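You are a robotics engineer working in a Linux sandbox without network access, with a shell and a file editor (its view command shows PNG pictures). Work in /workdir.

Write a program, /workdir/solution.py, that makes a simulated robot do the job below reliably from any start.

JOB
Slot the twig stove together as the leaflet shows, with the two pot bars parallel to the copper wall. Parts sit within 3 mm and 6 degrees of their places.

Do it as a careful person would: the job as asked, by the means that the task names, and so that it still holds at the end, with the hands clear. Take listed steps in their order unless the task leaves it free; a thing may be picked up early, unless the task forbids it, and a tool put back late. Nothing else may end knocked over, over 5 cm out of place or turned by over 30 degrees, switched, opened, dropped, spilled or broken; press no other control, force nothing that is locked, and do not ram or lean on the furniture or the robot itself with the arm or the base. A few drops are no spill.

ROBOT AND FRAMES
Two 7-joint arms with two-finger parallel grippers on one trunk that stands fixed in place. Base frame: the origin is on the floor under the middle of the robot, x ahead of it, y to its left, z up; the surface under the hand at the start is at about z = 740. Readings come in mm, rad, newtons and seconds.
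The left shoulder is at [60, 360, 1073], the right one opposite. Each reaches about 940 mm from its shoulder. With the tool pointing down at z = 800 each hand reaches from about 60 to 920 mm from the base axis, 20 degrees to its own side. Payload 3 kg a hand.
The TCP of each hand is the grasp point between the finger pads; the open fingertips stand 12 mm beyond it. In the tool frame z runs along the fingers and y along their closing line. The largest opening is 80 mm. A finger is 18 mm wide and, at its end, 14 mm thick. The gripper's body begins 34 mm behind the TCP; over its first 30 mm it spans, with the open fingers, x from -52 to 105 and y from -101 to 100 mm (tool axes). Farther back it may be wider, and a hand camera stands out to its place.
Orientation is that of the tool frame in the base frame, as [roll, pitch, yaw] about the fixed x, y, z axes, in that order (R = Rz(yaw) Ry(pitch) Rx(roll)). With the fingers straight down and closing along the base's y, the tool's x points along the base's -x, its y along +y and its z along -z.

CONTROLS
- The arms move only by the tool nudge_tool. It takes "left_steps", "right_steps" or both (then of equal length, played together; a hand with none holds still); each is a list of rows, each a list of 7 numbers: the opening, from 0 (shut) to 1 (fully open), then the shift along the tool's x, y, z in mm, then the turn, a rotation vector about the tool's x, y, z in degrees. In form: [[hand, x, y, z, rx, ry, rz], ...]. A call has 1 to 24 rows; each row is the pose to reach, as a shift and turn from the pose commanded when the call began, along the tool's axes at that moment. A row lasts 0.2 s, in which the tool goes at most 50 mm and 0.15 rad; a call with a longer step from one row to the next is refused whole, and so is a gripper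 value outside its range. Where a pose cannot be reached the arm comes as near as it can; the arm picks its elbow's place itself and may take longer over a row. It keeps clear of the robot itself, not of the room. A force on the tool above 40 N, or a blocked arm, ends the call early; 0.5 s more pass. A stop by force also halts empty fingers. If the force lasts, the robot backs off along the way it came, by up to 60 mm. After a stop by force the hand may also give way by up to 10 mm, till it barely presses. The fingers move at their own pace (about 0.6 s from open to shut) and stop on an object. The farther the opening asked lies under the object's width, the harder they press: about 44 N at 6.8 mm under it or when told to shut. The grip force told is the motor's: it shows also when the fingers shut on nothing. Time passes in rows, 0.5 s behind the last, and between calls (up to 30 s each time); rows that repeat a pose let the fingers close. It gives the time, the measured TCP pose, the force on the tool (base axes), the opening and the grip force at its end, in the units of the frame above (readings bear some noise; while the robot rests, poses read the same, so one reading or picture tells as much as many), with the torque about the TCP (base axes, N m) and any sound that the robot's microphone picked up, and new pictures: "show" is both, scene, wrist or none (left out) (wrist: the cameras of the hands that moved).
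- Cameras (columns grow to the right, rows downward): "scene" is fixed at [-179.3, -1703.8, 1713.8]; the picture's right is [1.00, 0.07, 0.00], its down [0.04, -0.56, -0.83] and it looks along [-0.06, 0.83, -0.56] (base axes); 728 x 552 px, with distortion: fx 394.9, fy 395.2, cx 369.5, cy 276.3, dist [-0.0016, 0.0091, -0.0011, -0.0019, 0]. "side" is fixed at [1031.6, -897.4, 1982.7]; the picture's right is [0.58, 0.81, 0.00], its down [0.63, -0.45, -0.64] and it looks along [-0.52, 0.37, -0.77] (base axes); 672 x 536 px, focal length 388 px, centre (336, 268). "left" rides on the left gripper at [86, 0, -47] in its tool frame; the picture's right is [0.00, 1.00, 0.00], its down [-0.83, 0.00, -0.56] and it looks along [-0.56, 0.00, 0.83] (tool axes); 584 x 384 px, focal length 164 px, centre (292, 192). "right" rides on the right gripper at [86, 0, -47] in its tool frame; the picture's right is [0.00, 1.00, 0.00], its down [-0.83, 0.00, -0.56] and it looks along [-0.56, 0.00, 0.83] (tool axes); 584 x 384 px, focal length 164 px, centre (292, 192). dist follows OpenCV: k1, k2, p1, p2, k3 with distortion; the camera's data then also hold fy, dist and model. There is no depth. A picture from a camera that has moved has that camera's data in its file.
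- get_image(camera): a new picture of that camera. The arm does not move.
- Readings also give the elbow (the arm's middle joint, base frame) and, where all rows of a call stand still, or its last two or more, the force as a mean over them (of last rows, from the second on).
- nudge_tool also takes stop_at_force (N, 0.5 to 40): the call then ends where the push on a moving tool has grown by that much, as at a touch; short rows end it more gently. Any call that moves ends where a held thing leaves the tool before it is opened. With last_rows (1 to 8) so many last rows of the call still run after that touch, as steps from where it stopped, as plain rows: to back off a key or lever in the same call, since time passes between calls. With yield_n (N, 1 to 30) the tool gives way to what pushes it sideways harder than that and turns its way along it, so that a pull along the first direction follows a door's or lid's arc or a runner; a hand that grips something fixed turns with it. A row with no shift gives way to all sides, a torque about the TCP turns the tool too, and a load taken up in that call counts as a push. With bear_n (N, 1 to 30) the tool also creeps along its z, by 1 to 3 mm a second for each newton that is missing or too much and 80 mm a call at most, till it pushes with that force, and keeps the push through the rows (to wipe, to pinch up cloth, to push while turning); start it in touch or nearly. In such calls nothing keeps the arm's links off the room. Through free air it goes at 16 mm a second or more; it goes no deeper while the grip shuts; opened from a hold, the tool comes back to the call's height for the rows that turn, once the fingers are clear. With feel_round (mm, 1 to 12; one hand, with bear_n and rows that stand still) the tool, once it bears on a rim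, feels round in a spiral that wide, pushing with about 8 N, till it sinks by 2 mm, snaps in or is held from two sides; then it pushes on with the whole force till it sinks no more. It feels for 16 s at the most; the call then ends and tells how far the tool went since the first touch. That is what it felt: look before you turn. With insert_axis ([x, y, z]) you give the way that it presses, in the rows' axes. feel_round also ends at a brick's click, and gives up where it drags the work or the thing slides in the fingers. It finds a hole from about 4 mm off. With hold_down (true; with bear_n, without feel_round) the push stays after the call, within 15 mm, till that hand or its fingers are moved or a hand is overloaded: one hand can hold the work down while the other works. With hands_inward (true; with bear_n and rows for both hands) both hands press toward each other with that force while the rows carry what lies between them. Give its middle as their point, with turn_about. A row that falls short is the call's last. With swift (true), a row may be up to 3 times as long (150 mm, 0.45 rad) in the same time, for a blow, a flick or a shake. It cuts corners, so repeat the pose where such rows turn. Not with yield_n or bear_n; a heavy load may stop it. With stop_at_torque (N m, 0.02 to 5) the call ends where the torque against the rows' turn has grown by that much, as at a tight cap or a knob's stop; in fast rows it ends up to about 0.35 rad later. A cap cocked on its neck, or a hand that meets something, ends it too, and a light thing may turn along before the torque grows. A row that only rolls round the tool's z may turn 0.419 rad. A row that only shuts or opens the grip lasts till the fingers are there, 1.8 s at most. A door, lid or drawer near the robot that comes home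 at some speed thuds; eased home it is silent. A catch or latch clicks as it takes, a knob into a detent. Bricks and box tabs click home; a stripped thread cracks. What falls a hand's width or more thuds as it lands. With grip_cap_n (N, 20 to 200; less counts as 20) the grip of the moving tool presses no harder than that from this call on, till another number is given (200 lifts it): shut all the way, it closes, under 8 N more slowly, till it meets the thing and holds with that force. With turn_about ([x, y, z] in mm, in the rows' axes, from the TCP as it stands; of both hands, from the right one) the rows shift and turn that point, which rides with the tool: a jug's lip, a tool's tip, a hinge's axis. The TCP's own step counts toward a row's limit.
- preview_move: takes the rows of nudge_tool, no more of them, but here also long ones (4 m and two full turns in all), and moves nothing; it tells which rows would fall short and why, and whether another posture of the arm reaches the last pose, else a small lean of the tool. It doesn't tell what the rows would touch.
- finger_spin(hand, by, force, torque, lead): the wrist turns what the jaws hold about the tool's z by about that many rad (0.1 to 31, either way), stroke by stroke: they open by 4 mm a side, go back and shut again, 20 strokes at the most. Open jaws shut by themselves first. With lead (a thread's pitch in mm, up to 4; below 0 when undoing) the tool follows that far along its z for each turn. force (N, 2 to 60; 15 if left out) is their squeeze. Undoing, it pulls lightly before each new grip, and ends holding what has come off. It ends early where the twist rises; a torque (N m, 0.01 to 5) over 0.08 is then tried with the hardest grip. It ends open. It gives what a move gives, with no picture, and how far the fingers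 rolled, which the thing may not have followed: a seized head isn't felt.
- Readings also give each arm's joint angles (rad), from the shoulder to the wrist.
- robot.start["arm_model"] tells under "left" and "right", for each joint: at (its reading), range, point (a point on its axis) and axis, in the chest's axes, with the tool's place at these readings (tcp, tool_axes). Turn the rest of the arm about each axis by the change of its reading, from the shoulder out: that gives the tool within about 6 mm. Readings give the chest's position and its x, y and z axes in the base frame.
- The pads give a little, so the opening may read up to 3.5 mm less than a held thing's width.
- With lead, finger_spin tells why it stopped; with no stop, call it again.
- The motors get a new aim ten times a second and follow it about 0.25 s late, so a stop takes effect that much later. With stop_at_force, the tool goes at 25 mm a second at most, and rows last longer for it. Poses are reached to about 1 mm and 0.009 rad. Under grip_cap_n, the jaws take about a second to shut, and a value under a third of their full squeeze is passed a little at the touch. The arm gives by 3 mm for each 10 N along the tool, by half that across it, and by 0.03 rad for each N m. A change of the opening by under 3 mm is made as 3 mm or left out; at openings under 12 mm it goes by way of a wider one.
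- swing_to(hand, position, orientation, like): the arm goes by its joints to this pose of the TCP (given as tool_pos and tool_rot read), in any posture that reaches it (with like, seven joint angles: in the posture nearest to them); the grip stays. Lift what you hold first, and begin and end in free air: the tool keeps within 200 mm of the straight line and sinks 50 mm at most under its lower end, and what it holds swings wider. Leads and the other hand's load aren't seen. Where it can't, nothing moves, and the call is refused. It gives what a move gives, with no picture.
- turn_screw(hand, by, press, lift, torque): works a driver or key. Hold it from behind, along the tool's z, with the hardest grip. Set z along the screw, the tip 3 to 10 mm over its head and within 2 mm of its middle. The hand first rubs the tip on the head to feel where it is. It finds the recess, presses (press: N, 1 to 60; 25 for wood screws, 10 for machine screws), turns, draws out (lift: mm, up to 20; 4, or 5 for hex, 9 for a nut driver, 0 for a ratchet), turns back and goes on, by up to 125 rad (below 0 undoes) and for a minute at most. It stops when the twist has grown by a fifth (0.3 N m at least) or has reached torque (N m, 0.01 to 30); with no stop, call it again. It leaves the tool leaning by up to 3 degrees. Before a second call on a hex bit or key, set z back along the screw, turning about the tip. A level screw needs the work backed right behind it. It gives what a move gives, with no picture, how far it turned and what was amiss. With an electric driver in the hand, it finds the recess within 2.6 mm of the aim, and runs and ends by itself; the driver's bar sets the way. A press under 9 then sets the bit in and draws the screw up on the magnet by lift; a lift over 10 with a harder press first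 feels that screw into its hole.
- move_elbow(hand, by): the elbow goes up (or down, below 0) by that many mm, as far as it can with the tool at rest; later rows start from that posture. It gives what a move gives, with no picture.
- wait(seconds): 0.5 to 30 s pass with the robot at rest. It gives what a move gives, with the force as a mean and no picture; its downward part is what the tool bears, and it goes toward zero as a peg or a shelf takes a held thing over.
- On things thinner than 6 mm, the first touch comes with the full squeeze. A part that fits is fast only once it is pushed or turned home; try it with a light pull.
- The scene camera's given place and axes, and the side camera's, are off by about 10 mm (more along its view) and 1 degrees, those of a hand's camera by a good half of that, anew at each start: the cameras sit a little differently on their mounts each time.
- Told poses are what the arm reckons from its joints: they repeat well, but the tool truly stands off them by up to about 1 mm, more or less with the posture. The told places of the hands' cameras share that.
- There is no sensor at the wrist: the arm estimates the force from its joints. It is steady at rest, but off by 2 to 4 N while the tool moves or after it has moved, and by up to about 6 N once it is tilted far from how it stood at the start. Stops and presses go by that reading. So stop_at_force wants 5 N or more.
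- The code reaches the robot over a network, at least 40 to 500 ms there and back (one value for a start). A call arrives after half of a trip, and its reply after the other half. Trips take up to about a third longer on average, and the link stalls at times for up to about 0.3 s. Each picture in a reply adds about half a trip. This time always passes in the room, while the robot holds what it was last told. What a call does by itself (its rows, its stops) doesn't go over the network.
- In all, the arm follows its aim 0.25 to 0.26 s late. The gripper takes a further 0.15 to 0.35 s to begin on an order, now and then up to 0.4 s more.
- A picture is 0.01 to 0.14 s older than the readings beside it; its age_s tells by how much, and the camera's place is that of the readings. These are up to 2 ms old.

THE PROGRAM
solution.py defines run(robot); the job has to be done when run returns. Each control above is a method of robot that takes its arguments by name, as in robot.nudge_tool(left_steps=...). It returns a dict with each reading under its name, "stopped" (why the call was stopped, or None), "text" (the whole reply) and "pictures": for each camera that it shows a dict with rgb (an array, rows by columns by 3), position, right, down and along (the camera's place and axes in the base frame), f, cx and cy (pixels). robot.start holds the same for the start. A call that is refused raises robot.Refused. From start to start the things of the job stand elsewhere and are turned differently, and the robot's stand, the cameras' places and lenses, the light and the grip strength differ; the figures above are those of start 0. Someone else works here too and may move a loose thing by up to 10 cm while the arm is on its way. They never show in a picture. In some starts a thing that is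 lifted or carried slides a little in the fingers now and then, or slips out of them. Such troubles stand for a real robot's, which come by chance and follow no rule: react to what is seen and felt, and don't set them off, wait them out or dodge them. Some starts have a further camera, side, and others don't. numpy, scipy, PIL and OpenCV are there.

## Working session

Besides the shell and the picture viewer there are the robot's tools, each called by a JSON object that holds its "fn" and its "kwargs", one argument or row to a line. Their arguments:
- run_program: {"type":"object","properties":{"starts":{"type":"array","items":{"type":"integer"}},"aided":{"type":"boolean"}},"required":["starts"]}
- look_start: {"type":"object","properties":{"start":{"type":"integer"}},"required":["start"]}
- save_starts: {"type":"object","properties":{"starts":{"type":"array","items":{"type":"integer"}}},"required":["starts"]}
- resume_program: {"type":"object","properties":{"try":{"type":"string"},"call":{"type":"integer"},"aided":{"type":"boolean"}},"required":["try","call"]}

Start 0 reads:
time_s: 0.0
left_tool_pos: [574.4, 245.8, 1100.5]
left_tool_rot: [-3.141, 0.0, -3.142]
left_contact_force: [0.0, 0.0, 0.0]
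left_moment: [0.0, 0.0, 0.0]
left_width: 80.0
left_gripper_force: 0.2
left_joint angles: [0.099, -0.084, 0.117, 2.089, 0.01, 1.134, 0.211]
left_elbow: [113.9, 345.1, 1395.0]
right_tool_pos: [606.6, -237.8, 1008.9]
right_tool_rot: [-3.141, 0.0, -3.14]
right_contact_force: [0.0, 0.0, 0.0]
right_moment: [0.0, 0.0, 0.0]
right_width: 80.0
right_gripper_force: 0.0
right_joint angles: [0.141, 0.103, 0.08, 2.108, -0.01, 0.93, 0.227]
right_elbow: [171.9, -337.1, 1379.1]
chest position: [-0.0, 0.0, 1073.0]
chest axes: [[1.0, 0.0004, 0.0], [-0.0004, 1.0, 0.0], [0.0, 0.0, 1.0]]
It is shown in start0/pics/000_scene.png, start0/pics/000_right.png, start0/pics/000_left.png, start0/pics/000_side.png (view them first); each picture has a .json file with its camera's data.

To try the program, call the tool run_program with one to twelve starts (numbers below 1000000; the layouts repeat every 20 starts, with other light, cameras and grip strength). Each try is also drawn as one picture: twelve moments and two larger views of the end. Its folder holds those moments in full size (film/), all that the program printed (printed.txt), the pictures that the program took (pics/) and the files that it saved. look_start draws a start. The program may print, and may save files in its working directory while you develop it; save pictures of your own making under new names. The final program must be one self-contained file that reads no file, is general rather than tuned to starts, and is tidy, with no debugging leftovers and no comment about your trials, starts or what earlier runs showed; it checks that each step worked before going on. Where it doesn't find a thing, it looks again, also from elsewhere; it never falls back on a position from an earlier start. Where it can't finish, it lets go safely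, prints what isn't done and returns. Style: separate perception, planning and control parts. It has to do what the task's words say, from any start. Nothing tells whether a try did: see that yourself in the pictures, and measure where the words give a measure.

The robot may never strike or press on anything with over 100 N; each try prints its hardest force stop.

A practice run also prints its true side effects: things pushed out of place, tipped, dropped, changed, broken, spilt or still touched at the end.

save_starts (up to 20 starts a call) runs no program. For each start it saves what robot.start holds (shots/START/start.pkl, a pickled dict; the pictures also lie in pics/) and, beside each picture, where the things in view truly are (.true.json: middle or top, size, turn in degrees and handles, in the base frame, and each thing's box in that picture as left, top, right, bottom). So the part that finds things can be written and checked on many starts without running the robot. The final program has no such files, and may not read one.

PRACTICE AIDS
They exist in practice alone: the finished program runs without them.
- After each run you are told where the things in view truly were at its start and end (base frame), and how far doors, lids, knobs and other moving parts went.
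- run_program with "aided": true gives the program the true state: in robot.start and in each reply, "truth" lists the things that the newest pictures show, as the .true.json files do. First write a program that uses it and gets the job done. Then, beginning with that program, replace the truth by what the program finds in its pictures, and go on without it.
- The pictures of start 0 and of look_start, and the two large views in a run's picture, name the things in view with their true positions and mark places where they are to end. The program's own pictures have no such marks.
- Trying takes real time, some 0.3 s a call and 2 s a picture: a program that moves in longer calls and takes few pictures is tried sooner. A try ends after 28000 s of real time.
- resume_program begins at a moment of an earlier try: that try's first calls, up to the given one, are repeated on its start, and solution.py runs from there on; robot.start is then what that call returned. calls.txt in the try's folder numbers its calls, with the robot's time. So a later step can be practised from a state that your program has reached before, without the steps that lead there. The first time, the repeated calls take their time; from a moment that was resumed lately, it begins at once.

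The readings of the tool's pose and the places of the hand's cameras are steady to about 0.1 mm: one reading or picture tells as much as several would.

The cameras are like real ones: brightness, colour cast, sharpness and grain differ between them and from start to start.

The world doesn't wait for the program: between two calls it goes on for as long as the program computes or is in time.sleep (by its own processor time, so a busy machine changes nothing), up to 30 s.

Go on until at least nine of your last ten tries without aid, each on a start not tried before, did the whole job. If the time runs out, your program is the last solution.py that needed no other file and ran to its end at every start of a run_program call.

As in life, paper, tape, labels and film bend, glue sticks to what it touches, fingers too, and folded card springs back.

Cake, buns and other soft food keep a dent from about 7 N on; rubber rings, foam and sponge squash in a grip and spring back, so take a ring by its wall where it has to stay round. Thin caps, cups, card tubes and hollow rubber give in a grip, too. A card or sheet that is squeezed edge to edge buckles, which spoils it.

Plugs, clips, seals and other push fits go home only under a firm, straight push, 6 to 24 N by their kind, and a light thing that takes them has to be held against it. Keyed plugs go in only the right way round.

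```bash
cd /workdir; ls -laR . | head -50; cat start0/pics/*.json; nproc; free -g; python3 -c "import cv2, scipy, numpy; print(cv2.__version__, scipy.__version__, numpy.__version__)"; python3 --version
```

```text
.:
total 16
drwxr-xr-x  4 agent agent 4096 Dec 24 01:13 .
drwxr-xr-x 22 root  root  4096 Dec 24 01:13 ..
drwxr-xr-x  2 agent agent 4096 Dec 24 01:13 pics
drwxr-xr-x  3 agent agent 4096 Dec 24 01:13 start0

./pics:
total 8
drwxr-xr-x 2 agent agent 4096 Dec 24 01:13 .
drwxr-xr-x 4 agent agent 4096 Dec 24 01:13 ..

./start0:
total 12
drwxr-xr-x 3 agent agent 4096 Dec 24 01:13 .
drwxr-xr-x 4 agent agent 4096 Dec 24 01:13 ..
drwxr-xr-x 2 agent agent 4096 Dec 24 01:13 pics

./start0/pics:
total 1676
drwxr-xr-x 2 agent agent   4096 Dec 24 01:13 .
drwxr-xr-x 3 agent agent   4096 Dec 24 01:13 ..
-rw-r--r-- 1 agent agent    192 Jan  1  1970 000_left.json
-rw-r--r-- 1 agent agent 249382 Jan  1  1970 000_left.png
-rw-r--r-- 1 agent agent    194 Jan  1  1970 000_right.json
-rw-r--r-- 1 agent agent 335499 Jan  1  1970 000_right.png
-rw-r--r-- 1 agent agent    278 Jan  1  1970 000_scene.json
-rw-r--r-- 1 agent agent 522621 Jan  1  1970 000_scene.png
-rw-r--r-- 1 agent agent    195 Jan  1  1970 000_side.json
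-rw-r--r-- 1 agent agent 577941 Jan  1  1970 000_side.png
{"position": [489.4, 245.1, 1147.6], "right": [-0.002, 1.0, 0.0002], "down": [0.8268, 0.0016, 0.5625], "along": [0.5625, 0.0012, -0.8268], "f": 163.9, "cx": 292.0, "cy": 192.0, "age_s": 0.118}{"position": [520.4, -237.4, 1056.2], "right": [-0.0023, 1.0, 0.0004], "down": [0.8269, 0.0018, 0.5624], "along": [0.5624, 0.0017, -0.8269], "f": 163.9, "cx": 292.0, "cy": 192.0, "age_s": 0.132}{"position": [-179.3, -1703.8, 1713.8], "right": [0.9976, 0.0687, 0.0], "down": [0.0383, -0.5558, -0.8304], "along": [-0.0571, 0.8285, -0.5571], "f": 394.9, "cx": 369.5, "cy": 276.3, "fy": 395.2, "dist": [-0.0016, 0.0091, -0.0011, -0.0019, 0], "model": "radial", "age_s": 0.129}{"position": [1031.6, -897.4, 1982.7], "right": [0.58, 0.8146, 0.0], "down": [0.6251, -0.4451, -0.6412], "along": [-0.5223, 0.3719, -0.7674], "f": 387.8, "cx": 336.0, "cy": 268.0, "age_s": 0.123}2
               total        used        free      shared  buff/cache   available
Mem:               3           0           3           0           0           3
Swap:              0           0           0
4.12.0 1.16.1 2.3.5
Python 3.13.15
```

View /workdir/start0/pics/000_scene.png

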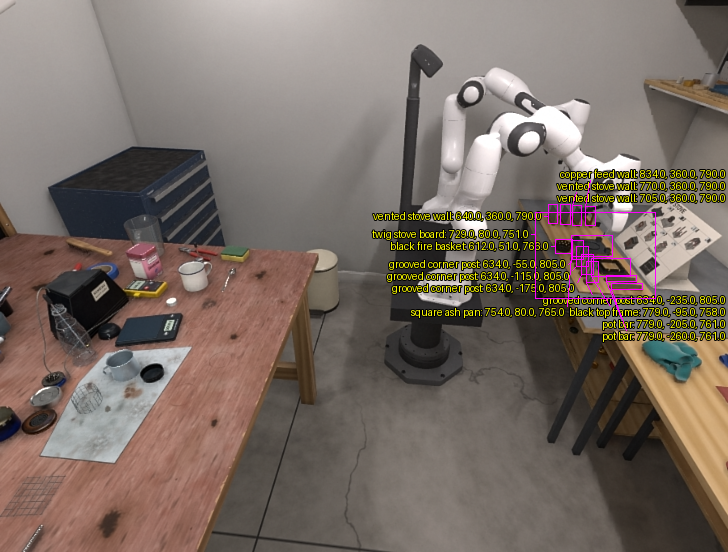

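View /workdir/start0/pics/000_right.png

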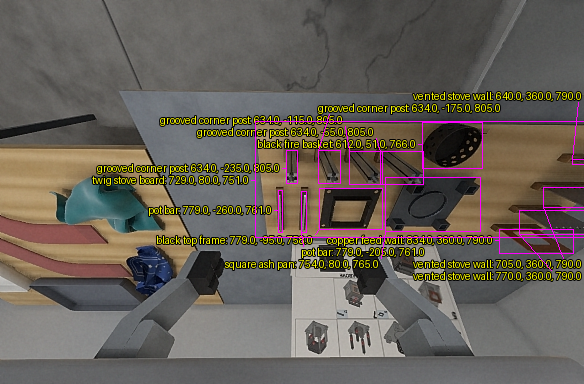

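View /workdir/start0/pics/000_left.png

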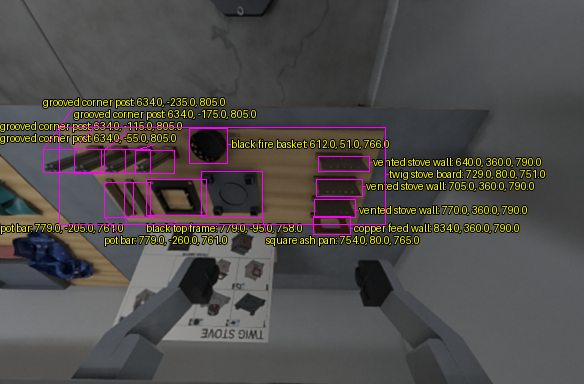

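View /workdir/start0/pics/000_side.png

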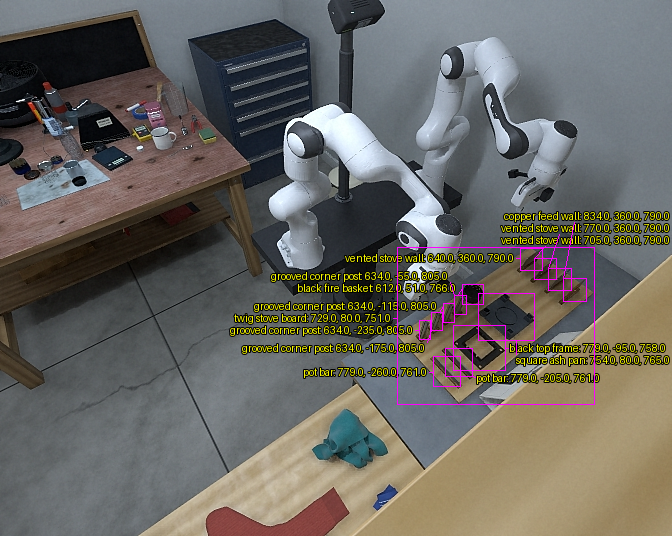

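{"fn": "save_starts", "kwargs": {
  "starts": [0,1,2,3,4,5,6,7,8,9,10,11,12,13,14,15,16,17,18,19]
}}

```text
shots/0: start.pkl, pics/000_scene.true.json, pics/000_right.true.json, pics/000_left.true.json, pics/000_side.true.json
shots/1: start.pkl, pics/000_scene.true.json, pics/000_right.true.json, pics/000_left.true.json, pics/000_side.true.json
shots/2: start.pkl, pics/000_scene.true.json, pics/000_right.true.json, pics/000_left.true.json, pics/000_side.true.json
shots/3: start.pkl, pics/000_scene.true.json, pics/000_right.true.json, pics/000_left.true.json, pics/000_side.true.json
shots/4: start.pkl, pics/000_scene.true.json, pics/000_right.true.json, pics/000_left.true.json, pics/000_side.true.json
shots/5: start.pkl, pics/000_scene.true.json, pics/000_right.true.json, pics/000_left.true.json, pics/000_side.true.json
shots/6: start.pkl, pics/000_scene.true.json, pics/000_right.true.json, pics/000_left.true.json, pics/000_side.true.json
shots/7: start.pkl, pics/000_scene.true.json, pics/000_right.true.json, pics/000_left.true.json, pics/000_side.true.json
shots/8: start.pkl, pics/000_scene.true.json, pics/000_right.true.json, pics/000_left.true.json, pics/000_side.true.json
shots/9: start.pkl, pics/000_scene.true.json, pics/000_right.true.json, pics/000_left.true.json, pics/000_side.true.json
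shots/10: start.pkl, pics/000_scene.true.json, pics/000_right.true.json, pics/000_left.true.json, pics/000_side.true.json
shots/11: start.pkl, pics/000_scene.true.json, pics/000_right.true.json, pics/000_left.true.json, pics/000_side.true.json
shots/12: start.pkl, pics/000_scene.true.json, pics/000_right.true.json, pics/000_left.true.json, pics/000_side.true.json
shots/13: start.pkl, pics/000_scene.true.json, pics/000_right.true.json, pics/000_left.true.json, pics/000_side.true.json
shots/14: start.pkl, pics/000_scene.true.json, pics/000_right.true.json, pics/000_left.true.json, pics/000_side.true.json
shots/15: start.pkl, pics/000_scene.true.json, pics/000_right.true.json, pics/000_left.true.json, pics/000_side.true.json
shots/16: start.pkl, pics/000_scene.true.json, pics/000_right.true.json, pics/000_left.true.json, pics/000_side.true.json
shots/17: start.pkl, pics/000_scene.true.json, pics/000_right.true.json, pics/000_left.true.json, pics/000_side.true.json
shots/18: start.pkl, pics/000_scene.true.json, pics/000_right.true.json, pics/000_left.true.json, pics/000_side.true.json
shots/19: start.pkl, pics/000_scene.true.json, pics/000_right.true.json, pics/000_left.true.json, pics/000_side.true.json
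```

```bash
cd /workdir; ls -R shots/0; cat shots/0/pics/000_left.true.json; echo; python3 -c "
import pickle
d=pickle.load(open('shots/0/start.pkl','rb'))
for k,v in d.items():
    if k=='pictures':
        for c,p in v.items():
            print(c,{a:(b if a!='rgb' else b.shape) for a,b in p.items()})
    else: print(repr(k),v)
"
```

```text
shots/0:
pics
start.pkl

shots/0/pics:
000_left.json
000_left.png
000_left.true.json
000_right.json
000_right.png
000_right.true.json
000_scene.json
000_scene.png
000_scene.true.json
000_side.json
000_side.png
000_side.true.json
{"time_s": 0.0, "things": [{"name": "black fire basket", "centre": [612.0, 51.0, 766.0], "size": [72.0, 72.0, 34.0], "yaw": -31.0, "tilt": 0, "foot_top_z": [749.0, 783.0], "box": [189, 128, 227, 163]}, {"name": "grooved corner post", "centre": [634.0, -55.0, 805.0], "size": [16.0, 16.0, 112.0], "yaw": -90.0, "tilt": 0, "foot_top_z": [749.0, 861.0], "box": [135, 150, 174, 173]}, {"name": "grooved corner post", "centre": [634.0, -115.0, 805.0], "size": [16.0, 16.0, 112.0], "yaw": -90.0, "tilt": 0, "foot_top_z": [749.0, 861.0], "box": [104, 149, 150, 173]}, {"name": "grooved corner post", "centre": [634.0, -175.0, 805.0], "size": [16.0, 16.0, 112.0], "yaw": -90.0, "tilt": 0, "foot_top_z": [749.0, 861.0], "box": [74, 149, 125, 173]}, {"name": "grooved corner post", "centre": [634.0, -235.0, 805.0], "size": [16.0, 16.0, 112.0], "yaw": -90.0, "tilt": 0, "foot_top_z": [749.0, 861.0], "box": [43, 149, 101, 172]}, {"name": "vented stove wall", "centre": [640.0, 360.0, 790.0], "size": [99.0, 2.0, 81.0], "yaw": -90.0, "tilt": 2, "foot_top_z": [749.0, 830.0], "box": [318, 156, 369, 171]}, {"name": "vented stove wall", "centre": [705.0, 360.0, 790.0], "size": [99.0, 2.0, 81.0], "yaw": -90.0, "tilt": 2, "foot_top_z": [749.0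, 830.0], "box": [316, 179, 362, 196]}, {"name": "vented stove wall", "centre": [770.0, 360.0, 790.0], "size": [99.0, 2.0, 81.0], "yaw": -90.0, "tilt": 2, "foot_top_z": [749.0, 830.0], "box": [314, 199, 355, 217]}, {"name": "copper feed wall", "centre": [834.0, 360.0, 790.0], "size": [99.0, 2.0, 81.0], "yaw": -90.0, "tilt": 0, "foot_top_z": [749.0, 830.0], "box": [313, 216, 350, 234]}, {"name": "black top frame", "centre": [779.0, -95.0, 758.0], "size": [128.0, 128.0, 19.0], "yaw": -90.0, "tilt": 0, "foot_top_z": [749.0, 768.0], "box": [146, 179, 206, 215]}, {"name": "pot bar", "centre": [779.0, -205.0, 761.0], "size": [116.0, 4.0, 24.0], "yaw": 0.0, "tilt": 0, "foot_top_z": [749.0, 773.0], "box": [124, 182, 150, 217]}, {"name": "pot bar", "centre": [779.0, -260.0, 761.0], "size": [116.0, 4.0, 24.0], "yaw": 0.0, "tilt": 0, "foot_top_z": [749.0, 773.0], "box": [104, 182, 133, 217]}, {"name": "square ash pan", "centre": [754.0, 80.0, 765.0], "size": [144.0, 144.0, 32.0], "yaw": -90.0, "tilt": 0, "foot_top_z": [749.0, 781.0], "box": [201, 171, 262, 217]}, {"name": "twig stove board", "centre": [729.0, 80.0, 751.0], "size": [760.0, 300.0, 23.0], "yaw": -90.0, "tilt": 0, "foot_top_z": [740.0, 763.0], "box": [59, 127, 385, 224]}]}
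'stopped' None
'text' time_s: 0.0
left_tool_pos: [574.4, 245.8, 1100.5]
left_tool_rot: [-3.141, 0.0, -3.142]
left_contact_force: [0.0, 0.0, 0.0]
left_moment: [0.0, 0.0, 0.0]
left_width: 80.0
left_gripper_force: 0.2
left_joint angles: [0.099, -0.084, 0.117, 2.089, 0.01, 1.134, 0.211]
left_elbow: [113.9, 345.1, 1395.0]
right_tool_pos: [606.6, -237.8, 1008.9]
right_tool_rot: [-3.141, 0.0, -3.14]
right_contact_force: [0.0, 0.0, 0.0]
right_moment: [0.0, 0.0, 0.0]
right_width: 80.0
right_gripper_force: 0.0
right_joint angles: [0.141, 0.103, 0.08, 2.108, -0.01, 0.93, 0.227]
right_elbow: [171.9, -337.1, 1379.1]
chest position: [-0.0, 0.0, 1073.0]
chest axes: [[1.0, 0.0004, 0.0], [-0.0004, 1.0, 0.0], [0.0, 0.0, 1.0]]
'time_s' 0.0
'left_tool_pos' [574.4, 245.8, 1100.5]
'left_tool_rot' [-3.141, 0.0, -3.142]
'left_contact_force' [0.0, 0.0, 0.0]
'left_moment' [0.0, 0.0, 0.0]
'left_width' 80.0
'left_gripper_force' 0.2
'left_joint angles' [0.099, -0.084, 0.117, 2.089, 0.01, 1.134, 0.211]
'left_elbow' [113.9, 345.1, 1395.0]
'right_tool_pos' [606.6, -237.8, 1008.9]
'right_tool_rot' [-3.141, 0.0, -3.14]
'right_contact_force' [0.0, 0.0, 0.0]
'right_moment' [0.0, 0.0, 0.0]
'right_width' 80.0
'right_gripper_force' 0.0
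'right_joint angles' [0.141, 0.103, 0.08, 2.108, -0.01, 0.93, 0.227]
'right_elbow' [171.9, -337.1, 1379.1]
'chest position' [-0.0, 0.0, 1073.0]
'chest axes' [[1.0, 0.0004, 0.0], [-0.0004, 1.0, 0.0], [0.0, 0.0, 1.0]]
scene {'position': array([ -179.3, -1703.8,  1713.8]), 'right': array([0.9976, 0.0687, 0.    ]), 'down': array([ 0.0383, -0.5558, -0.8304]), 'along': array([-0.0571,  0.8285, -0.5571]), 'f': 394.9, 'cx': 369.5, 'cy': 276.3, 'fy': 395.2, 'dist': array([-0.0016,  0.0091, -0.0011, -0.0019,  0.    ]), 'model': 'radial', 'age_s': 0.129, 'rgb': (552, 728, 3)}
right {'position': array([ 520.4, -237.4, 1056.2]), 'right': array([-2.3e-03,  1.0e+00,  4.0e-04]), 'down': array([0.8269, 0.0018, 0.5624]), 'along': array([ 0.5624,  0.0017, -0.8269]), 'f': 163.9, 'cx': 292.0, 'cy': 192.0, 'age_s': 0.132, 'rgb': (384, 584, 3)}
left {'position': array([ 489.4,  245.1, 1147.6]), 'right': array([-2.e-03,  1.e+00,  2.e-04]), 'down': array([0.8268, 0.0016, 0.5625]), 'along': array([ 0.5625,  0.0012, -0.8268]), 'f': 163.9, 'cx': 292.0, 'cy': 192.0, 'age_s': 0.118, 'rgb': (384, 584, 3)}
side {'position': array([1031.6, -897.4, 1982.7]), 'right': array([0.58  , 0.8146, 0.    ]), 'down': array([ 0.6251, -0.4451, -0.6412]), 'along': array([-0.5223,  0.3719, -0.7674]), 'f': 387.8, 'cx': 336.0, 'cy': 268.0, 'age_s': 0.123, 'rgb': (536, 672, 3)}
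'arm_model' {'left': {'at': [0.09948, -0.08325, 0.11659, 2.08898, 0.01082, 1.13499, 0.21136], 'range': [[-2.86234, 2.86234], [-1.72788, 1.72788], [-2.86234, 2.86234], [0.10472, 3.03687], [-2.86234, 2.86234], [-0.57596, 3.12414], [-3.64774, 2.07694]], 'point': [[60.0, 360.0, 0.0], [60.0, 360.0, 0.0], [33.9, 362.6, 314.9], [114.2, 345.0, 321.7], [488.4, 263.9, 234.5], [488.4, 263.9, 234.5], [574.5, 245.4, 127.5]], 'axis': [[0.0, 0.0, -1.0], [0.0992, 0.9951, 0.0], [0.0827, -0.0082, -0.9965], [0.2139, 0.9768, 0.0097], [-0.8865, 0.1899, 0.4219], [0.2094, 0.9778, -0.0002], [-0.0002, 0.0002, 1.0]], 'slides': [False, False, False, False, False, False, False], 'tcp': [574.5, 245.4, 27.5], 'tool_axes': [[-1.0, -0.0004, -0.0002], [-0.0004, 1.0, -0.0002], [0.0002, -0.0002, -1.0]]}, 'right': {'at': [0.14085, 0.10297, 0.08046, 2.10783, -0.01047, 0.93061, 0.22654], 'range': [[-2.86234, 2.86234], [-1.72788, 1.72788], [-2.86234, 2.86234], [0.10472, 3.03687], [-2.86234, 2.86234], [-0.57596, 3.12414], [-3.64774, 2.07694]], 'point': [[60.0, -360.0, 0.0], [60.0, -360.0, 0.0], [92.2, -355.4, 314.3], [172.2, -337.4, 305.9], [520.6, -257.8, 142.8], [520.6, -257.8, 142.8], [606.3, -237.9, 35.9]], 'axis': [[0.0, 0.0, 1.0], [-0.1404, 0.9901, 0.0], [0.1018, 0.0144, 0.9947], [-0.2191, 0.9757, 0.0083], [0.7817, 0.1806, -0.597], [-0.2252, 0.9743, -0.0001], [0.0005, 0.0, -1.0]], 'slides': [False, False, False, False, False, False, False], 'tcp': [606.4, -237.9, -64.1], 'tool_axes': [[-1.0, -0.0006, -0.0005], [-0.0006, 1.0, 0.0], [0.0005, 0.0, -1.0]]}}
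```

```bash
cd /workdir; cat > /tmp/a.py <<'E'
import json,pickle,glob
for s in range(20):
    d=pickle.load(open(f'shots/{s}/start.pkl','rb'))
    th={}
    for f in glob.glob(f'shots/{s}/pics/*.true.json'):
        for t in json.load(open(f))['things']:
            th[(t['name'],tuple(t['centre']))]=t
    print('=====',s,d['left_tool_pos'],d['left_tool_rot'],d['right_tool_pos'],d['right_tool_rot'],d['chest position'],d['chest axes'][0],[(c,p['f'],p['rgb'].shape, p.get('dist') is not None) for c,p in d['pictures'].items()])
    for k in sorted(th):
        t=th[k]; print('  ',t['name'],t['centre'],t['size'],t['yaw'],t['tilt'],t['foot_top_z'])
E
python3 /tmp/a.py | head -170
```

```text
===== 0 [574.4, 245.8, 1100.5] [-3.141, 0.0, -3.142] [606.6, -237.8, 1008.9] [-3.141, 0.0, -3.14] [-0.0, 0.0, 1073.0] [1.0, 0.0004, 0.0] [('scene', 394.9, (552, 728, 3), True), ('right', 163.9, (384, 584, 3), False), ('left', 163.9, (384, 584, 3), False), ('side', 387.8, (536, 672, 3), False)]
   black fire basket [612.0, 51.0, 766.0] [72.0, 72.0, 34.0] -31.0 0 [749.0, 783.0]
   black top frame [779.0, -95.0, 758.0] [128.0, 128.0, 19.0] -90.0 0 [749.0, 768.0]
   copper feed wall [834.0, 360.0, 790.0] [99.0, 2.0, 81.0] -90.0 0 [749.0, 830.0]
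   grooved corner post [634.0, -235.0, 805.0] [16.0, 16.0, 112.0] -90.0 0 [749.0, 861.0]
   grooved corner post [634.0, -175.0, 805.0] [16.0, 16.0, 112.0] -90.0 0 [749.0, 861.0]
   grooved corner post [634.0, -115.0, 805.0] [16.0, 16.0, 112.0] -90.0 0 [749.0, 861.0]
   grooved corner post [634.0, -55.0, 805.0] [16.0, 16.0, 112.0] -90.0 0 [749.0, 861.0]
   pot bar [779.0, -260.0, 761.0] [116.0, 4.0, 24.0] 0.0 0 [749.0, 773.0]
   pot bar [779.0, -205.0, 761.0] [116.0, 4.0, 24.0] 0.0 0 [749.0, 773.0]
   square ash pan [754.0, 80.0, 765.0] [144.0, 144.0, 32.0] -90.0 0 [749.0, 781.0]
   twig stove board [729.0, 80.0, 751.0] [760.0, 300.0, 23.0] -90.0 0 [740.0, 763.0]
   vented stove wall [640.0, 360.0, 790.0] [99.0, 2.0, 81.0] -90.0 2 [749.0, 830.0]
   vented stove wall [705.0, 360.0, 790.0] [99.0, 2.0, 81.0] -90.0 2 [749.0, 830.0]
   vented stove wall [770.0, 360.0, 790.0] [99.0, 2.0, 81.0] -90.0 2 [749.0, 830.0]
===== 1 [565.3, 379.2, 1006.2] [-3.141, 0.0, -3.14] [650.3, -245.0, 1020.3] [3.141, 0.0, -3.138] [0.0, -0.0, 1073.0] [1.0, 0.0004, 0.0] [('scene', 389.8, (552, 728, 3), True), ('right', 163.9, (384, 584, 3), False), ('left', 163.9, (384, 584, 3), False), ('side', 577.8, (536, 672, 3), False)]
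   black fire basket [834.0, 222.0, 766.0] [72.0, 72.0, 34.0] -121.0 0 [749.0, 783.0]
   black top frame [849.0, -103.0, 758.0] [128.0, 128.0, 19.0] -172.0 0 [749.0, 768.0]
   copper feed wall [884.0, 360.0, 790.0] [99.0, 2.0, 81.0] -90.0 0 [749.0, 830.0]
   grooved corner post [684.0, -235.0, 805.0] [16.0, 16.0, 112.0] -90.0 0 [749.0, 861.0]
   grooved corner post [684.0, -175.0, 805.0] [16.0, 16.0, 112.0] -90.0 0 [749.0, 861.0]
   grooved corner post [684.0, -115.0, 805.0] [16.0, 16.0, 112.0] -90.0 0 [749.0, 861.0]
   grooved corner post [684.0, -55.0, 805.0] [16.0, 16.0, 112.0] -90.0 0 [749.0, 861.0]
   pot bar [829.0, -260.0, 761.0] [116.0, 4.0, 24.0] 0.0 0 [749.0, 773.0]
   pot bar [829.0, -205.0, 761.0] [116.0, 4.0, 24.0] 0.0 0 [749.0, 773.0]
   square ash pan [804.0, 80.0, 765.0] [144.0, 144.0, 32.0] -90.0 0 [749.0, 781.0]
   twig stove board [779.0, 80.0, 751.0] [760.0, 300.0, 23.0] -90.0 0 [740.0, 763.0]
   vented stove wall [690.0, 360.0, 790.0] [99.0, 2.0, 81.0] -90.0 2 [749.0, 830.0]
   vented stove wall [755.0, 360.0, 790.0] [99.0, 2.0, 81.0] -90.0 2 [749.0, 830.0]
   vented stove wall [820.0, 360.0, 790.0] [99.0, 2.0, 81.0] -90.0 2 [749.0, 830.0]
===== 2 [518.0, 194.1, 1053.5] [3.141, 0.0, 3.14] [538.1, -276.3, 1095.8] [-3.14, -0.002, 3.141] [0.0, -0.0, 1072.9] [1.0, 0.0, 0.0] [('scene', 733.8, (552, 728, 3), True), ('right', 163.9, (384, 584, 3), False), ('left', 163.9, (384, 584, 3), False), ('side', 412.7, (536, 672, 3), False)]
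   black fire basket [755.0, 63.0, 766.0] [72.0, 72.0, 34.0] -171.0 0 [749.0, 783.0]
   black top frame [779.0, -245.0, 758.0] [128.0, 128.0, 19.0] -90.0 0 [749.0, 768.0]
   copper feed wall [834.0, 210.0, 790.0] [99.0, 2.0, 81.0] -90.0 0 [749.0, 830.0]
   grooved corner post [634.0, -385.0, 805.0] [16.0, 16.0, 112.0] -90.0 0 [749.0, 861.0]
   grooved corner post [634.0, -325.0, 805.0] [16.0, 16.0, 112.0] -90.0 0 [749.0, 861.0]
   grooved corner post [634.0, -265.0, 805.0] [16.0, 16.0, 112.0] -90.0 0 [749.0, 861.0]
   grooved corner post [634.0, -205.0, 805.0] [16.0, 16.0, 112.0] -90.0 0 [749.0, 861.0]
   pot bar [779.0, -410.0, 761.0] [116.0, 4.0, 24.0] 0.0 0 [749.0, 773.0]
   pot bar [779.0, -355.0, 761.0] [116.0, 4.0, 24.0] 0.0 0 [749.0, 773.0]
   square ash pan [754.0, -70.0, 765.0] [144.0, 144.0, 32.0] -90.0 0 [749.0, 781.0]
   vented stove wall [640.0, 210.0, 790.0] [99.0, 2.0, 81.0] -90.0 2 [749.0, 830.0]
   vented stove wall [705.0, 210.0, 790.0] [99.0, 2.0, 81.0] -90.0 2 [749.0, 830.0]
   vented stove wall [770.0, 210.0, 790.0] [99.0, 2.0, 81.0] -90.0 2 [749.0, 830.0]
===== 3 [612.0, 196.4, 1069.8] [3.141, 0.0, 3.142] [500.3, -224.1, 1032.0] [-3.141, 0.0, 3.14] [0.2, -0.0, 1073.0] [1.0, 0.0004, 0.0] [('scene', 483.5, (552, 728, 3), True), ('right', 163.9, (384, 584, 3), False), ('left', 163.9, (384, 584, 3), False), ('side', 736.3, (536, 672, 3), False)]
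   black fire basket [610.0, -10.0, 766.0] [72.0, 72.0, 34.0] 54.0 0 [749.0, 783.0]
   black top frame [747.0, -156.0, 758.0] [128.0, 128.0, 19.0] 70.0 0 [749.0, 768.0]
   copper feed wall [834.0, 310.0, 790.0] [99.0, 2.0, 81.0] -90.0 0 [749.0, 830.0]
   grooved corner post [634.0, -285.0, 805.0] [16.0, 16.0, 112.0] -90.0 0 [749.0, 861.0]
   grooved corner post [634.0, -225.0, 805.0] [16.0, 16.0, 112.0] -90.0 0 [749.0, 861.0]
   grooved corner post [634.0, -165.0, 805.0] [16.0, 16.0, 112.0] -90.0 0 [749.0, 861.0]
   grooved corner post [634.0, -105.0, 805.0] [16.0, 16.0, 112.0] -90.0 0 [749.0, 861.0]
   pot bar [779.0, -310.0, 761.0] [116.0, 4.0, 24.0] 0.0 0 [749.0, 773.0]
   pot bar [779.0, -255.0, 761.0] [116.0, 4.0, 24.0] 0.0 0 [749.0, 773.0]
   square ash pan [754.0, 30.0, 765.0] [144.0, 144.0, 32.0] -90.0 0 [749.0, 781.0]
   twig stove board [729.0, 30.0, 751.0] [760.0, 300.0, 23.0] -90.0 0 [740.0, 763.0]
   vented stove wall [640.0, 310.0, 790.0] [99.0, 2.0, 81.0] -90.0 2 [749.0, 830.0]
   vented stove wall [705.0, 310.0, 790.0] [99.0, 2.0, 81.0] -90.0 2 [749.0, 830.0]
   vented stove wall [770.0, 310.0, 790.0] [99.0, 2.0, 81.0] -90.0 2 [749.0, 830.0]
===== 4 [574.7, 185.8, 1092.0] [-3.142, 0.0, -3.142] [519.8, -319.7, 1021.4] [3.142, 0.0, -3.142] [-0.1, 0.2, 1073.1] [1.0, 0.0, 0.0] [('scene', 383.7, (552, 728, 3), True), ('right', 163.9, (384, 584, 3), False), ('left', 163.9, (384, 584, 3), False), ('side', 736.3, (536, 672, 3), False)]
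   black fire basket [616.0, 83.0, 766.0] [72.0, 72.0, 34.0] 121.0 0 [749.0, 783.0]
   black top frame [629.0, -245.0, 758.0] [128.0, 128.0, 19.0] -90.0 0 [749.0, 768.0]
   copper feed wall [684.0, 210.0, 790.0] [99.0, 2.0, 81.0] -90.0 0 [749.0, 830.0]
   grooved corner post [484.0, -385.0, 805.0] [16.0, 16.0, 112.0] -90.0 0 [749.0, 861.0]
   grooved corner post [484.0, -325.0, 805.0] [16.0, 16.0, 112.0] -90.0 0 [749.0, 861.0]
   grooved corner post [484.0, -265.0, 805.0] [16.0, 16.0, 112.0] -90.0 0 [749.0, 861.0]
   grooved corner post [484.0, -205.0, 805.0] [16.0, 16.0, 112.0] -90.0 0 [749.0, 861.0]
   pot bar [629.0, -410.0, 761.0] [116.0, 4.0, 24.0] 0.0 0 [749.0, 773.0]
   pot bar [629.0, -355.0, 761.0] [116.0, 4.0, 24.0] 0.0 0 [749.0, 773.0]
   square ash pan [604.0, -70.0, 765.0] [144.0, 144.0, 32.0] -90.0 0 [749.0, 781.0]
   twig stove board [579.0, -70.0, 751.0] [760.0, 300.0, 23.0] -90.0 0 [740.0, 763.0]
   vented stove wall [490.0, 210.0, 790.0] [99.0, 2.0, 81.0] -90.0 2 [749.0, 830.0]
   vented stove wall [555.0, 210.0, 790.0] [99.0, 2.0, 81.0] -90.0 2 [749.0, 830.0]
   vented stove wall [620.0, 210.0, 790.0] [99.0, 2.0, 81.0] -90.0 2 [749.0, 830.0]
===== 5 [424.2, 296.4, 1006.9] [3.142, 0.002, 3.141] [551.1, -185.7, 1093.1] [3.142, 0.0, -3.142] [-0.1, -0.0, 1072.9] [1.0, 0.0004, 0.0] [('scene', 405.3, (552, 728, 3), True), ('right', 163.9, (384, 584, 3), False), ('left', 163.9, (384, 584, 3), False), ('side', 646.3, (536, 672, 3), False)]
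   black fire basket [468.0, 182.0, 764.0] [72.0, 72.0, 34.0] 103.0 13 [738.0, 790.0]
   black top frame [684.0, -73.0, 758.0] [128.0, 128.0, 19.0] -179.0 0 [749.0, 768.0]
   copper feed wall [734.0, 360.0, 790.0] [99.0, 2.0, 81.0] -90.0 0 [749.0, 830.0]
   grooved corner post [534.0, -235.0, 805.0] [16.0, 16.0, 112.0] -90.0 0 [749.0, 861.0]
   grooved corner post [534.0, -175.0, 805.0] [16.0, 16.0, 112.0] -90.0 0 [749.0, 861.0]
   grooved corner post [534.0, -115.0, 805.0] [16.0, 16.0, 112.0] -90.0 0 [749.0, 861.0]
   grooved corner post [534.0, -55.0, 805.0] [16.0, 16.0, 112.0] -90.0 0 [749.0, 861.0]
   pot bar [679.0, -260.0, 761.0] [116.0, 4.0, 24.0] 0.0 0 [749.0, 773.0]
   pot bar [679.0, -205.0, 761.0] [116.0, 4.0, 24.0] 0.0 0 [749.0, 773.0]
   square ash pan [654.0, 80.0, 765.0] [144.0, 144.0, 32.0] -90.0 0 [749.0, 781.0]
   twig stove board [629.0, 80.0, 751.0] [760.0, 300.0, 23.0] -90.0 0 [740.0, 763.0]
   vented stove wall [540.0, 360.0, 790.0] [99.0, 2.0, 81.0] -90.0 2 [749.0, 830.0]
   vented stove wall [605.0, 360.0, 790.0] [99.0, 2.0, 81.0] -90.0 2 [749.0, 830.0]
   vented stove wall [670.0, 360.0, 790.0] [99.0, 2.0, 81.0] -90.0 2 [749.0, 830.0]
===== 6 [626.3, 245.6, 1014.8] [-3.141, -0.002, 3.14] [602.0, -155.0, 1082.7] [3.141, 0.001, -3.141] [0.1, -0.0, 1073.0] [1.0, 0.0, 0.0] [('scene', 608.8, (552, 728, 3), True), ('right', 163.9, (384, 584, 3), False), ('left', 163.9, (384, 584, 3), False), ('side', 466.8, (536, 672, 3), False)]
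   black fire basket [628.0, 181.0, 766.0] [72.0, 72.0, 34.0] -102.0 0 [749.0, 783.0]
   black top frame [667.0, -139.0, 758.0] [128.0, 128.0, 19.0] -81.0 0 [749.0, 768.0]
   copper feed wall [734.0, 310.0, 790.0] [99.0, 2.0, 81.0] -90.0 0 [749.0, 830.0]
   grooved corner post [534.0, -285.0, 805.0] [16.0, 16.0, 112.0] -90.0 0 [749.0, 861.0]
   grooved corner post [534.0, -225.0, 805.0] [16.0, 16.0, 112.0] -90.0 0 [749.0, 861.0]
   grooved corner post [534.0, -165.0, 805.0] [16.0, 16.0, 112.0] -90.0 0 [749.0, 861.0]
   grooved corner post [534.0, -105.0, 805.0] [16.0, 16.0, 112.0] -90.0 0 [749.0, 861.0]
   pot bar [679.0, -310.0, 761.0] [116.0, 4.0, 24.0] 0.0 0 [749.0, 773.0]
   pot bar [679.0, -255.0, 761.0] [116.0, 4.0, 24.0] 0.0 0 [749.0, 773.0]
   square ash pan [654.0, 30.0, 765.0] [144.0, 144.0, 32.0] -90.0 0 [749.0, 781.0]
   twig stove board [629.0, 30.0, 751.0] [760.0, 300.0, 23.0] -90.0 0 [740.0, 763.0]
   twig stove leaflet [914.0, -75.0, 873.0] [420.0, 193.0, 265.0] -87.0 0 [740.0, 1005.0]
   vented stove wall [540.0, 310.0, 790.0] [99.0, 2.0, 81.0] -90.0 2 [749.0, 830.0]
   vented stove wall [605.0, 310.0, 790.0] [99.0, 2.0, 81.0] -90.0 2 [749.0, 830.0]
   vented stove wall [670.0, 310.0, 790.0] [99.0, 2.0, 81.0] -90.0 2 [749.0, 830.0]
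===== 7 [594.0, 157.5, 1052.8] [-3.142, -0.002, 3.142] [463.6, -255.9, 1067.9] [-3.141, 0.0, 3.141] [0.0, -0.1, 1072.8] [1.0, 0.0, 0.0] [('scene', 503.5, (552, 728, 3), True), ('right', 163.9, (384, 584, 3), False), ('left', 163.9, (384, 584, 3), False), ('side', 736.3, (536, 672, 3), False)]
   black fire basket [524.0, -70.0, 765.0] [72.0, 72.0, 34.0] -132.0 15 [736.0, 795.0]
   black top frame [729.0, -195.0, 758.0] [128.0, 128.0, 19.0] -90.0 0 [749.0, 768.0]
   copper feed wall [784.0, 260.0, 790.0] [99.0, 2.0, 81.0] -90.0 0 [749.0, 830.0]
   grooved corner post [584.0, -335.0, 805.0] [16.0, 16.0, 112.0] -90.0 0 [749.0, 861.0]
   grooved corner post [584.0, -275.0, 805.0] [16.0, 16.0, 112.0] -90.0 0 [749.0, 861.0]
   grooved corner post [584.0, -215.0, 805.0] [16.0, 16.0, 112.0] -90.0 0 [749.0, 861.0]
   grooved corner post [584.0, -155.0, 805.0] [16.0, 16.0, 112.0] -90.0 0 [749.0, 861.0]
   pot bar [729.0, -360.0, 761.0] [116.0, 4.0, 24.0] 0.0 0 [749.0, 773.0]
   pot bar [729.0, -305.0, 761.0] [116.0, 4.0, 24.0] 0.0 0 [749.0, 773.0]
   square ash pan [704.0, -20.0, 765.0] [144.0, 144.0, 32.0] -90.0 0 [749.0, 781.0]
   twig stove board [679.0, -20.0, 751.0] [760.0, 300.0, 23.0] -90.0 0 [740.0, 763.0]
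   vented stove wall [590.0, 260.0, 790.0] [99.0, 2.0, 81.0] -90.0 2 [749.0, 830.0]
   vented stove wall [655.0, 260.0, 790.0] [99.0, 2.0, 81.0] -90.0 2 [749.0, 830.0]
   vented stove wall [720.0, 260.0, 790.0] [99.0, 2.0, 81.0] -90.0 2 [749.0, 830.0]
===== 8 [426.3, 297.5, 1014.9] [-3.142, 0.0, 3.141] [595.6, -139.5, 1004.9] [3.142, 0.0, 3.14] [-0.1, -0.0, 1073.0] [1.0, 0.0, 0.0] [('scene', 357.3, (552, 728, 3), True), ('right', 163.9, (384, 584, 3), False), ('left', 163.9, (384, 584, 3), False), ('side', 394.3, (536, 672, 3), False)]
   black fire basket [486.0, 201.0, 766.0] [72.0, 72.0, 34.0] -33.0 0 [749.0, 783.0]
   black top frame [655.0, -98.0, 758.0] [128.0, 128.0, 19.0] 48.0 0 [749.0, 768.0]
   copper feed wall [734.0, 360.0, 790.0] [99.0, 2.0, 81.0] -90.0 0 [749.0, 830.0]
   grooved corner post [534.0, -235.0, 805.0] [16.0, 16.0, 112.0] -90.0 0 [749.0, 861.0]
   grooved corner post [534.0, -175.0, 805.0] [16.0, 16.0, 112.0] -90.0 0 [749.0, 861.0]
   grooved corner post [534.0, -115.0, 805.0] [16.0, 16.0, 112.0] -90.0 0 [749.0, 861.0]
   grooved corner post [534.0, -55.0, 805.0] [16.0, 16.0, 112.0] -90.0 0 [749.0, 861.0]
   pot bar [679.0, -260.0, 761.0] [116.0, 4.0, 24.0] 0.0 0 [749.0, 773.0]
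   pot bar [679.0, -205.0, 761.0] [116.0, 4.0, 24.0] 0.0 0 [749.0, 773.0]
   square ash pan [654.0, 80.0, 765.0] [144.0, 144.0, 32.0] -90.0 0 [749.0, 781.0]
   twig stove board [629.0, 80.0, 751.0] [760.0, 300.0, 23.0] -90.0 0 [740.0, 763.0]
   twig stove leaflet [925.0, 94.0, 873.0] [420.0, 193.0, 265.0] -98.0 0 [740.0, 1005.0]
   vented stove wall [540.0, 360.0, 790.0] [99.0, 2.0, 81.0] -90.0 2 [749.0, 830.0]
   vented stove wall [605.0, 360.0, 790.0] [99.0, 2.0, 81.0] -90.0 2 [749.0, 830.0]
   vented stove wall [670.0, 360.0, 790.0] [99.0, 2.0, 81.0] -90.0 2 [749.0, 830.0]
===== 9 [591.2, 116.4, 1061.3] [3.142, 0.0, 3.142] [500.1, -242.4, 1083.3] [-3.141, 0.0, -3.14] [0.0, -0.1, 1073.2] [1.0, 0.0004, 0.0] [('scene', 412.7, (552, 728, 3), True), ('right', 163.9, (384, 584, 3), False), ('left', 163.9, (384, 584, 3), False), ('side', 382.5, (536, 672, 3), False)]
   black fire basket [525.0, 6.0, 766.0] [72.0, 72.0, 34.0] 84.0 16 [738.0, 793.0]
   black top frame [729.0, -245.0, 758.0] [128.0, 128.0, 19.0] -90.0 0 [749.0, 768.0]
   copper feed wall [784.0, 210.0, 790.0] [99.0, 2.0, 81.0] -90.0 0 [749.0, 830.0]
   grooved corner post [584.0, -385.0, 805.0] [16.0, 16.0, 112.0] -90.0 0 [749.0, 861.0]
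   grooved corner post [584.0, -325.0, 805.0] [16.0, 16.0, 112.0] -90.0 0 [749.0, 861.0]
   grooved corner post [584.0, -265.0, 805.0] [16.0, 16.0, 112.0] -90.0 0 [749.0, 861.0]
   grooved corner post [584.0, -205.0, 805.0] [16.0, 16.0, 112.0] -90.0 0 [749.0, 861.0]
   pot bar [729.0, -410.0, 761.0] [116.0, 4.0, 24.0] 0.0 0 [749.0, 773.0]
   pot bar [729.0, -355.0, 761.0] [116.0, 4.0, 24.0] 0.0 0 [749.0, 773.0]
   square ash pan [704.0, -70.0, 765.0] [144.0, 144.0, 32.0] -90.0 0 [749.0, 781.0]
   twig stove board [679.0, -70.0, 751.0] [760.0, 300.0, 23.0] -90.0 0 [740.0, 763.0]
   vented stove wall [590.0, 210.0, 790.0] [99.0, 2.0, 81.0] -90.0 2 [749.0, 830.0]
   vented stove wall [655.0, 210.0, 790.0] [99.0, 2.0, 81.0] -90.0 2 [749.0, 830.0]
   vented stove wall [720.0, 210.0, 790.0] [99.0, 2.0, 81.0] -90.0 2 [749.0, 830.0]
===== 10 [589.2, 242.8, 1071.9] [3.142, 0.0, -3.14] [550.8, -245.6, 994.8] [3.141, 0.0, -3.142] [0.1, 0.1, 1072.9] [1.0, 0.0004, 0.0] [('scene', 385.3, (552, 728, 3), True), ('right', 163.9, (384, 584, 3), False), ('left', 163.9, (384, 584, 3), False), ('side', 736.3, (536, 672, 3), False)]
   black fire basket [676.0, 195.0, 766.0] [72.0, 72.0, 34.0] -172.0 0 [749.0, 783.0]
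   black top frame [729.0, -145.0, 758.0] [128.0, 128.0, 19.0] -90.0 0 [749.0, 768.0]
   copper feed wall [784.0, 310.0, 790.0] [99.0, 2.0, 81.0] -90.0 0 [749.0, 830.0]
   grooved corner post [584.0, -285.0, 805.0] [16.0, 16.0, 112.0] -90.0 0 [749.0, 861.0]
   grooved corner post [584.0, -225.0, 805.0] [16.0, 16.0, 112.0] -90.0 0 [749.0, 861.0]
   grooved corner post [584.0, -165.0, 805.0] [16.0, 16.0, 112.0] -90.0 0 [749.0, 861.0]
   grooved corner post [584.0, -105.0, 805.0] [16.0, 16.0, 112.0] -90.0 0 [749.0, 861.0]
   pot bar [729.0, -310.0, 761.0] [116.0, 4.0, 24.0] 0.0 0 [749.0, 773.0]
   pot bar [729.0, -255.0, 761.0] [116.0, 4.0, 24.0] 0.0 0 [749.0, 773.0]
   square ash pan [704.0, 30.0, 765.0] [144.0, 144.0, 32.0] -90.0 0 [749.0, 781.0]
   twig stove board [679.0, 30.0, 751.0] [760.0, 300.0, 23.0] -90.0 0 [740.0, 763.0]
   vented stove wall [590.0, 310.0, 790.0] [99.0, 2.0, 81.0] -90.0 2 [749.0, 830.0]
   vented stove wall [655.0, 310.0, 790.0] [99.0, 2.0, 81.0] -90.0 2 [749.0, 830.0]
   vented stove wall [720.0, 310.0, 790.0] [99.0, 2.0, 81.0] -90.0 2 [749.0, 830.0]
===== 11 [555.6, 304.4, 1093.5] [-3.142, 0.0, -3.14] [654.3, -248.3, 1100.3] [3.14, 0.0, -3.142] [0.1, 0.1, 1073.1] [1.0, 0.0004, 0.0] [('scene', 454.4, (552, 728, 3), True), ('right', 163.9, (384, 584, 3), False), ('left', 163.9, (384, 584, 3), False), ('side', 502.6, (536, 672, 3), False)]
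   black fire basket [590.0, 164.0, 766.0] [72.0, 72.0, 34.0] -71.0 0 [749.0, 783.0]
   black top frame [806.0, -146.0, 758.0] [128.0, 128.0, 19.0] 99.0 0 [749.0, 768.0]
   copper feed wall [834.0, 310.0, 790.0] [99.0, 2.0, 81.0] -90.0 0 [749.0, 830.0]
```

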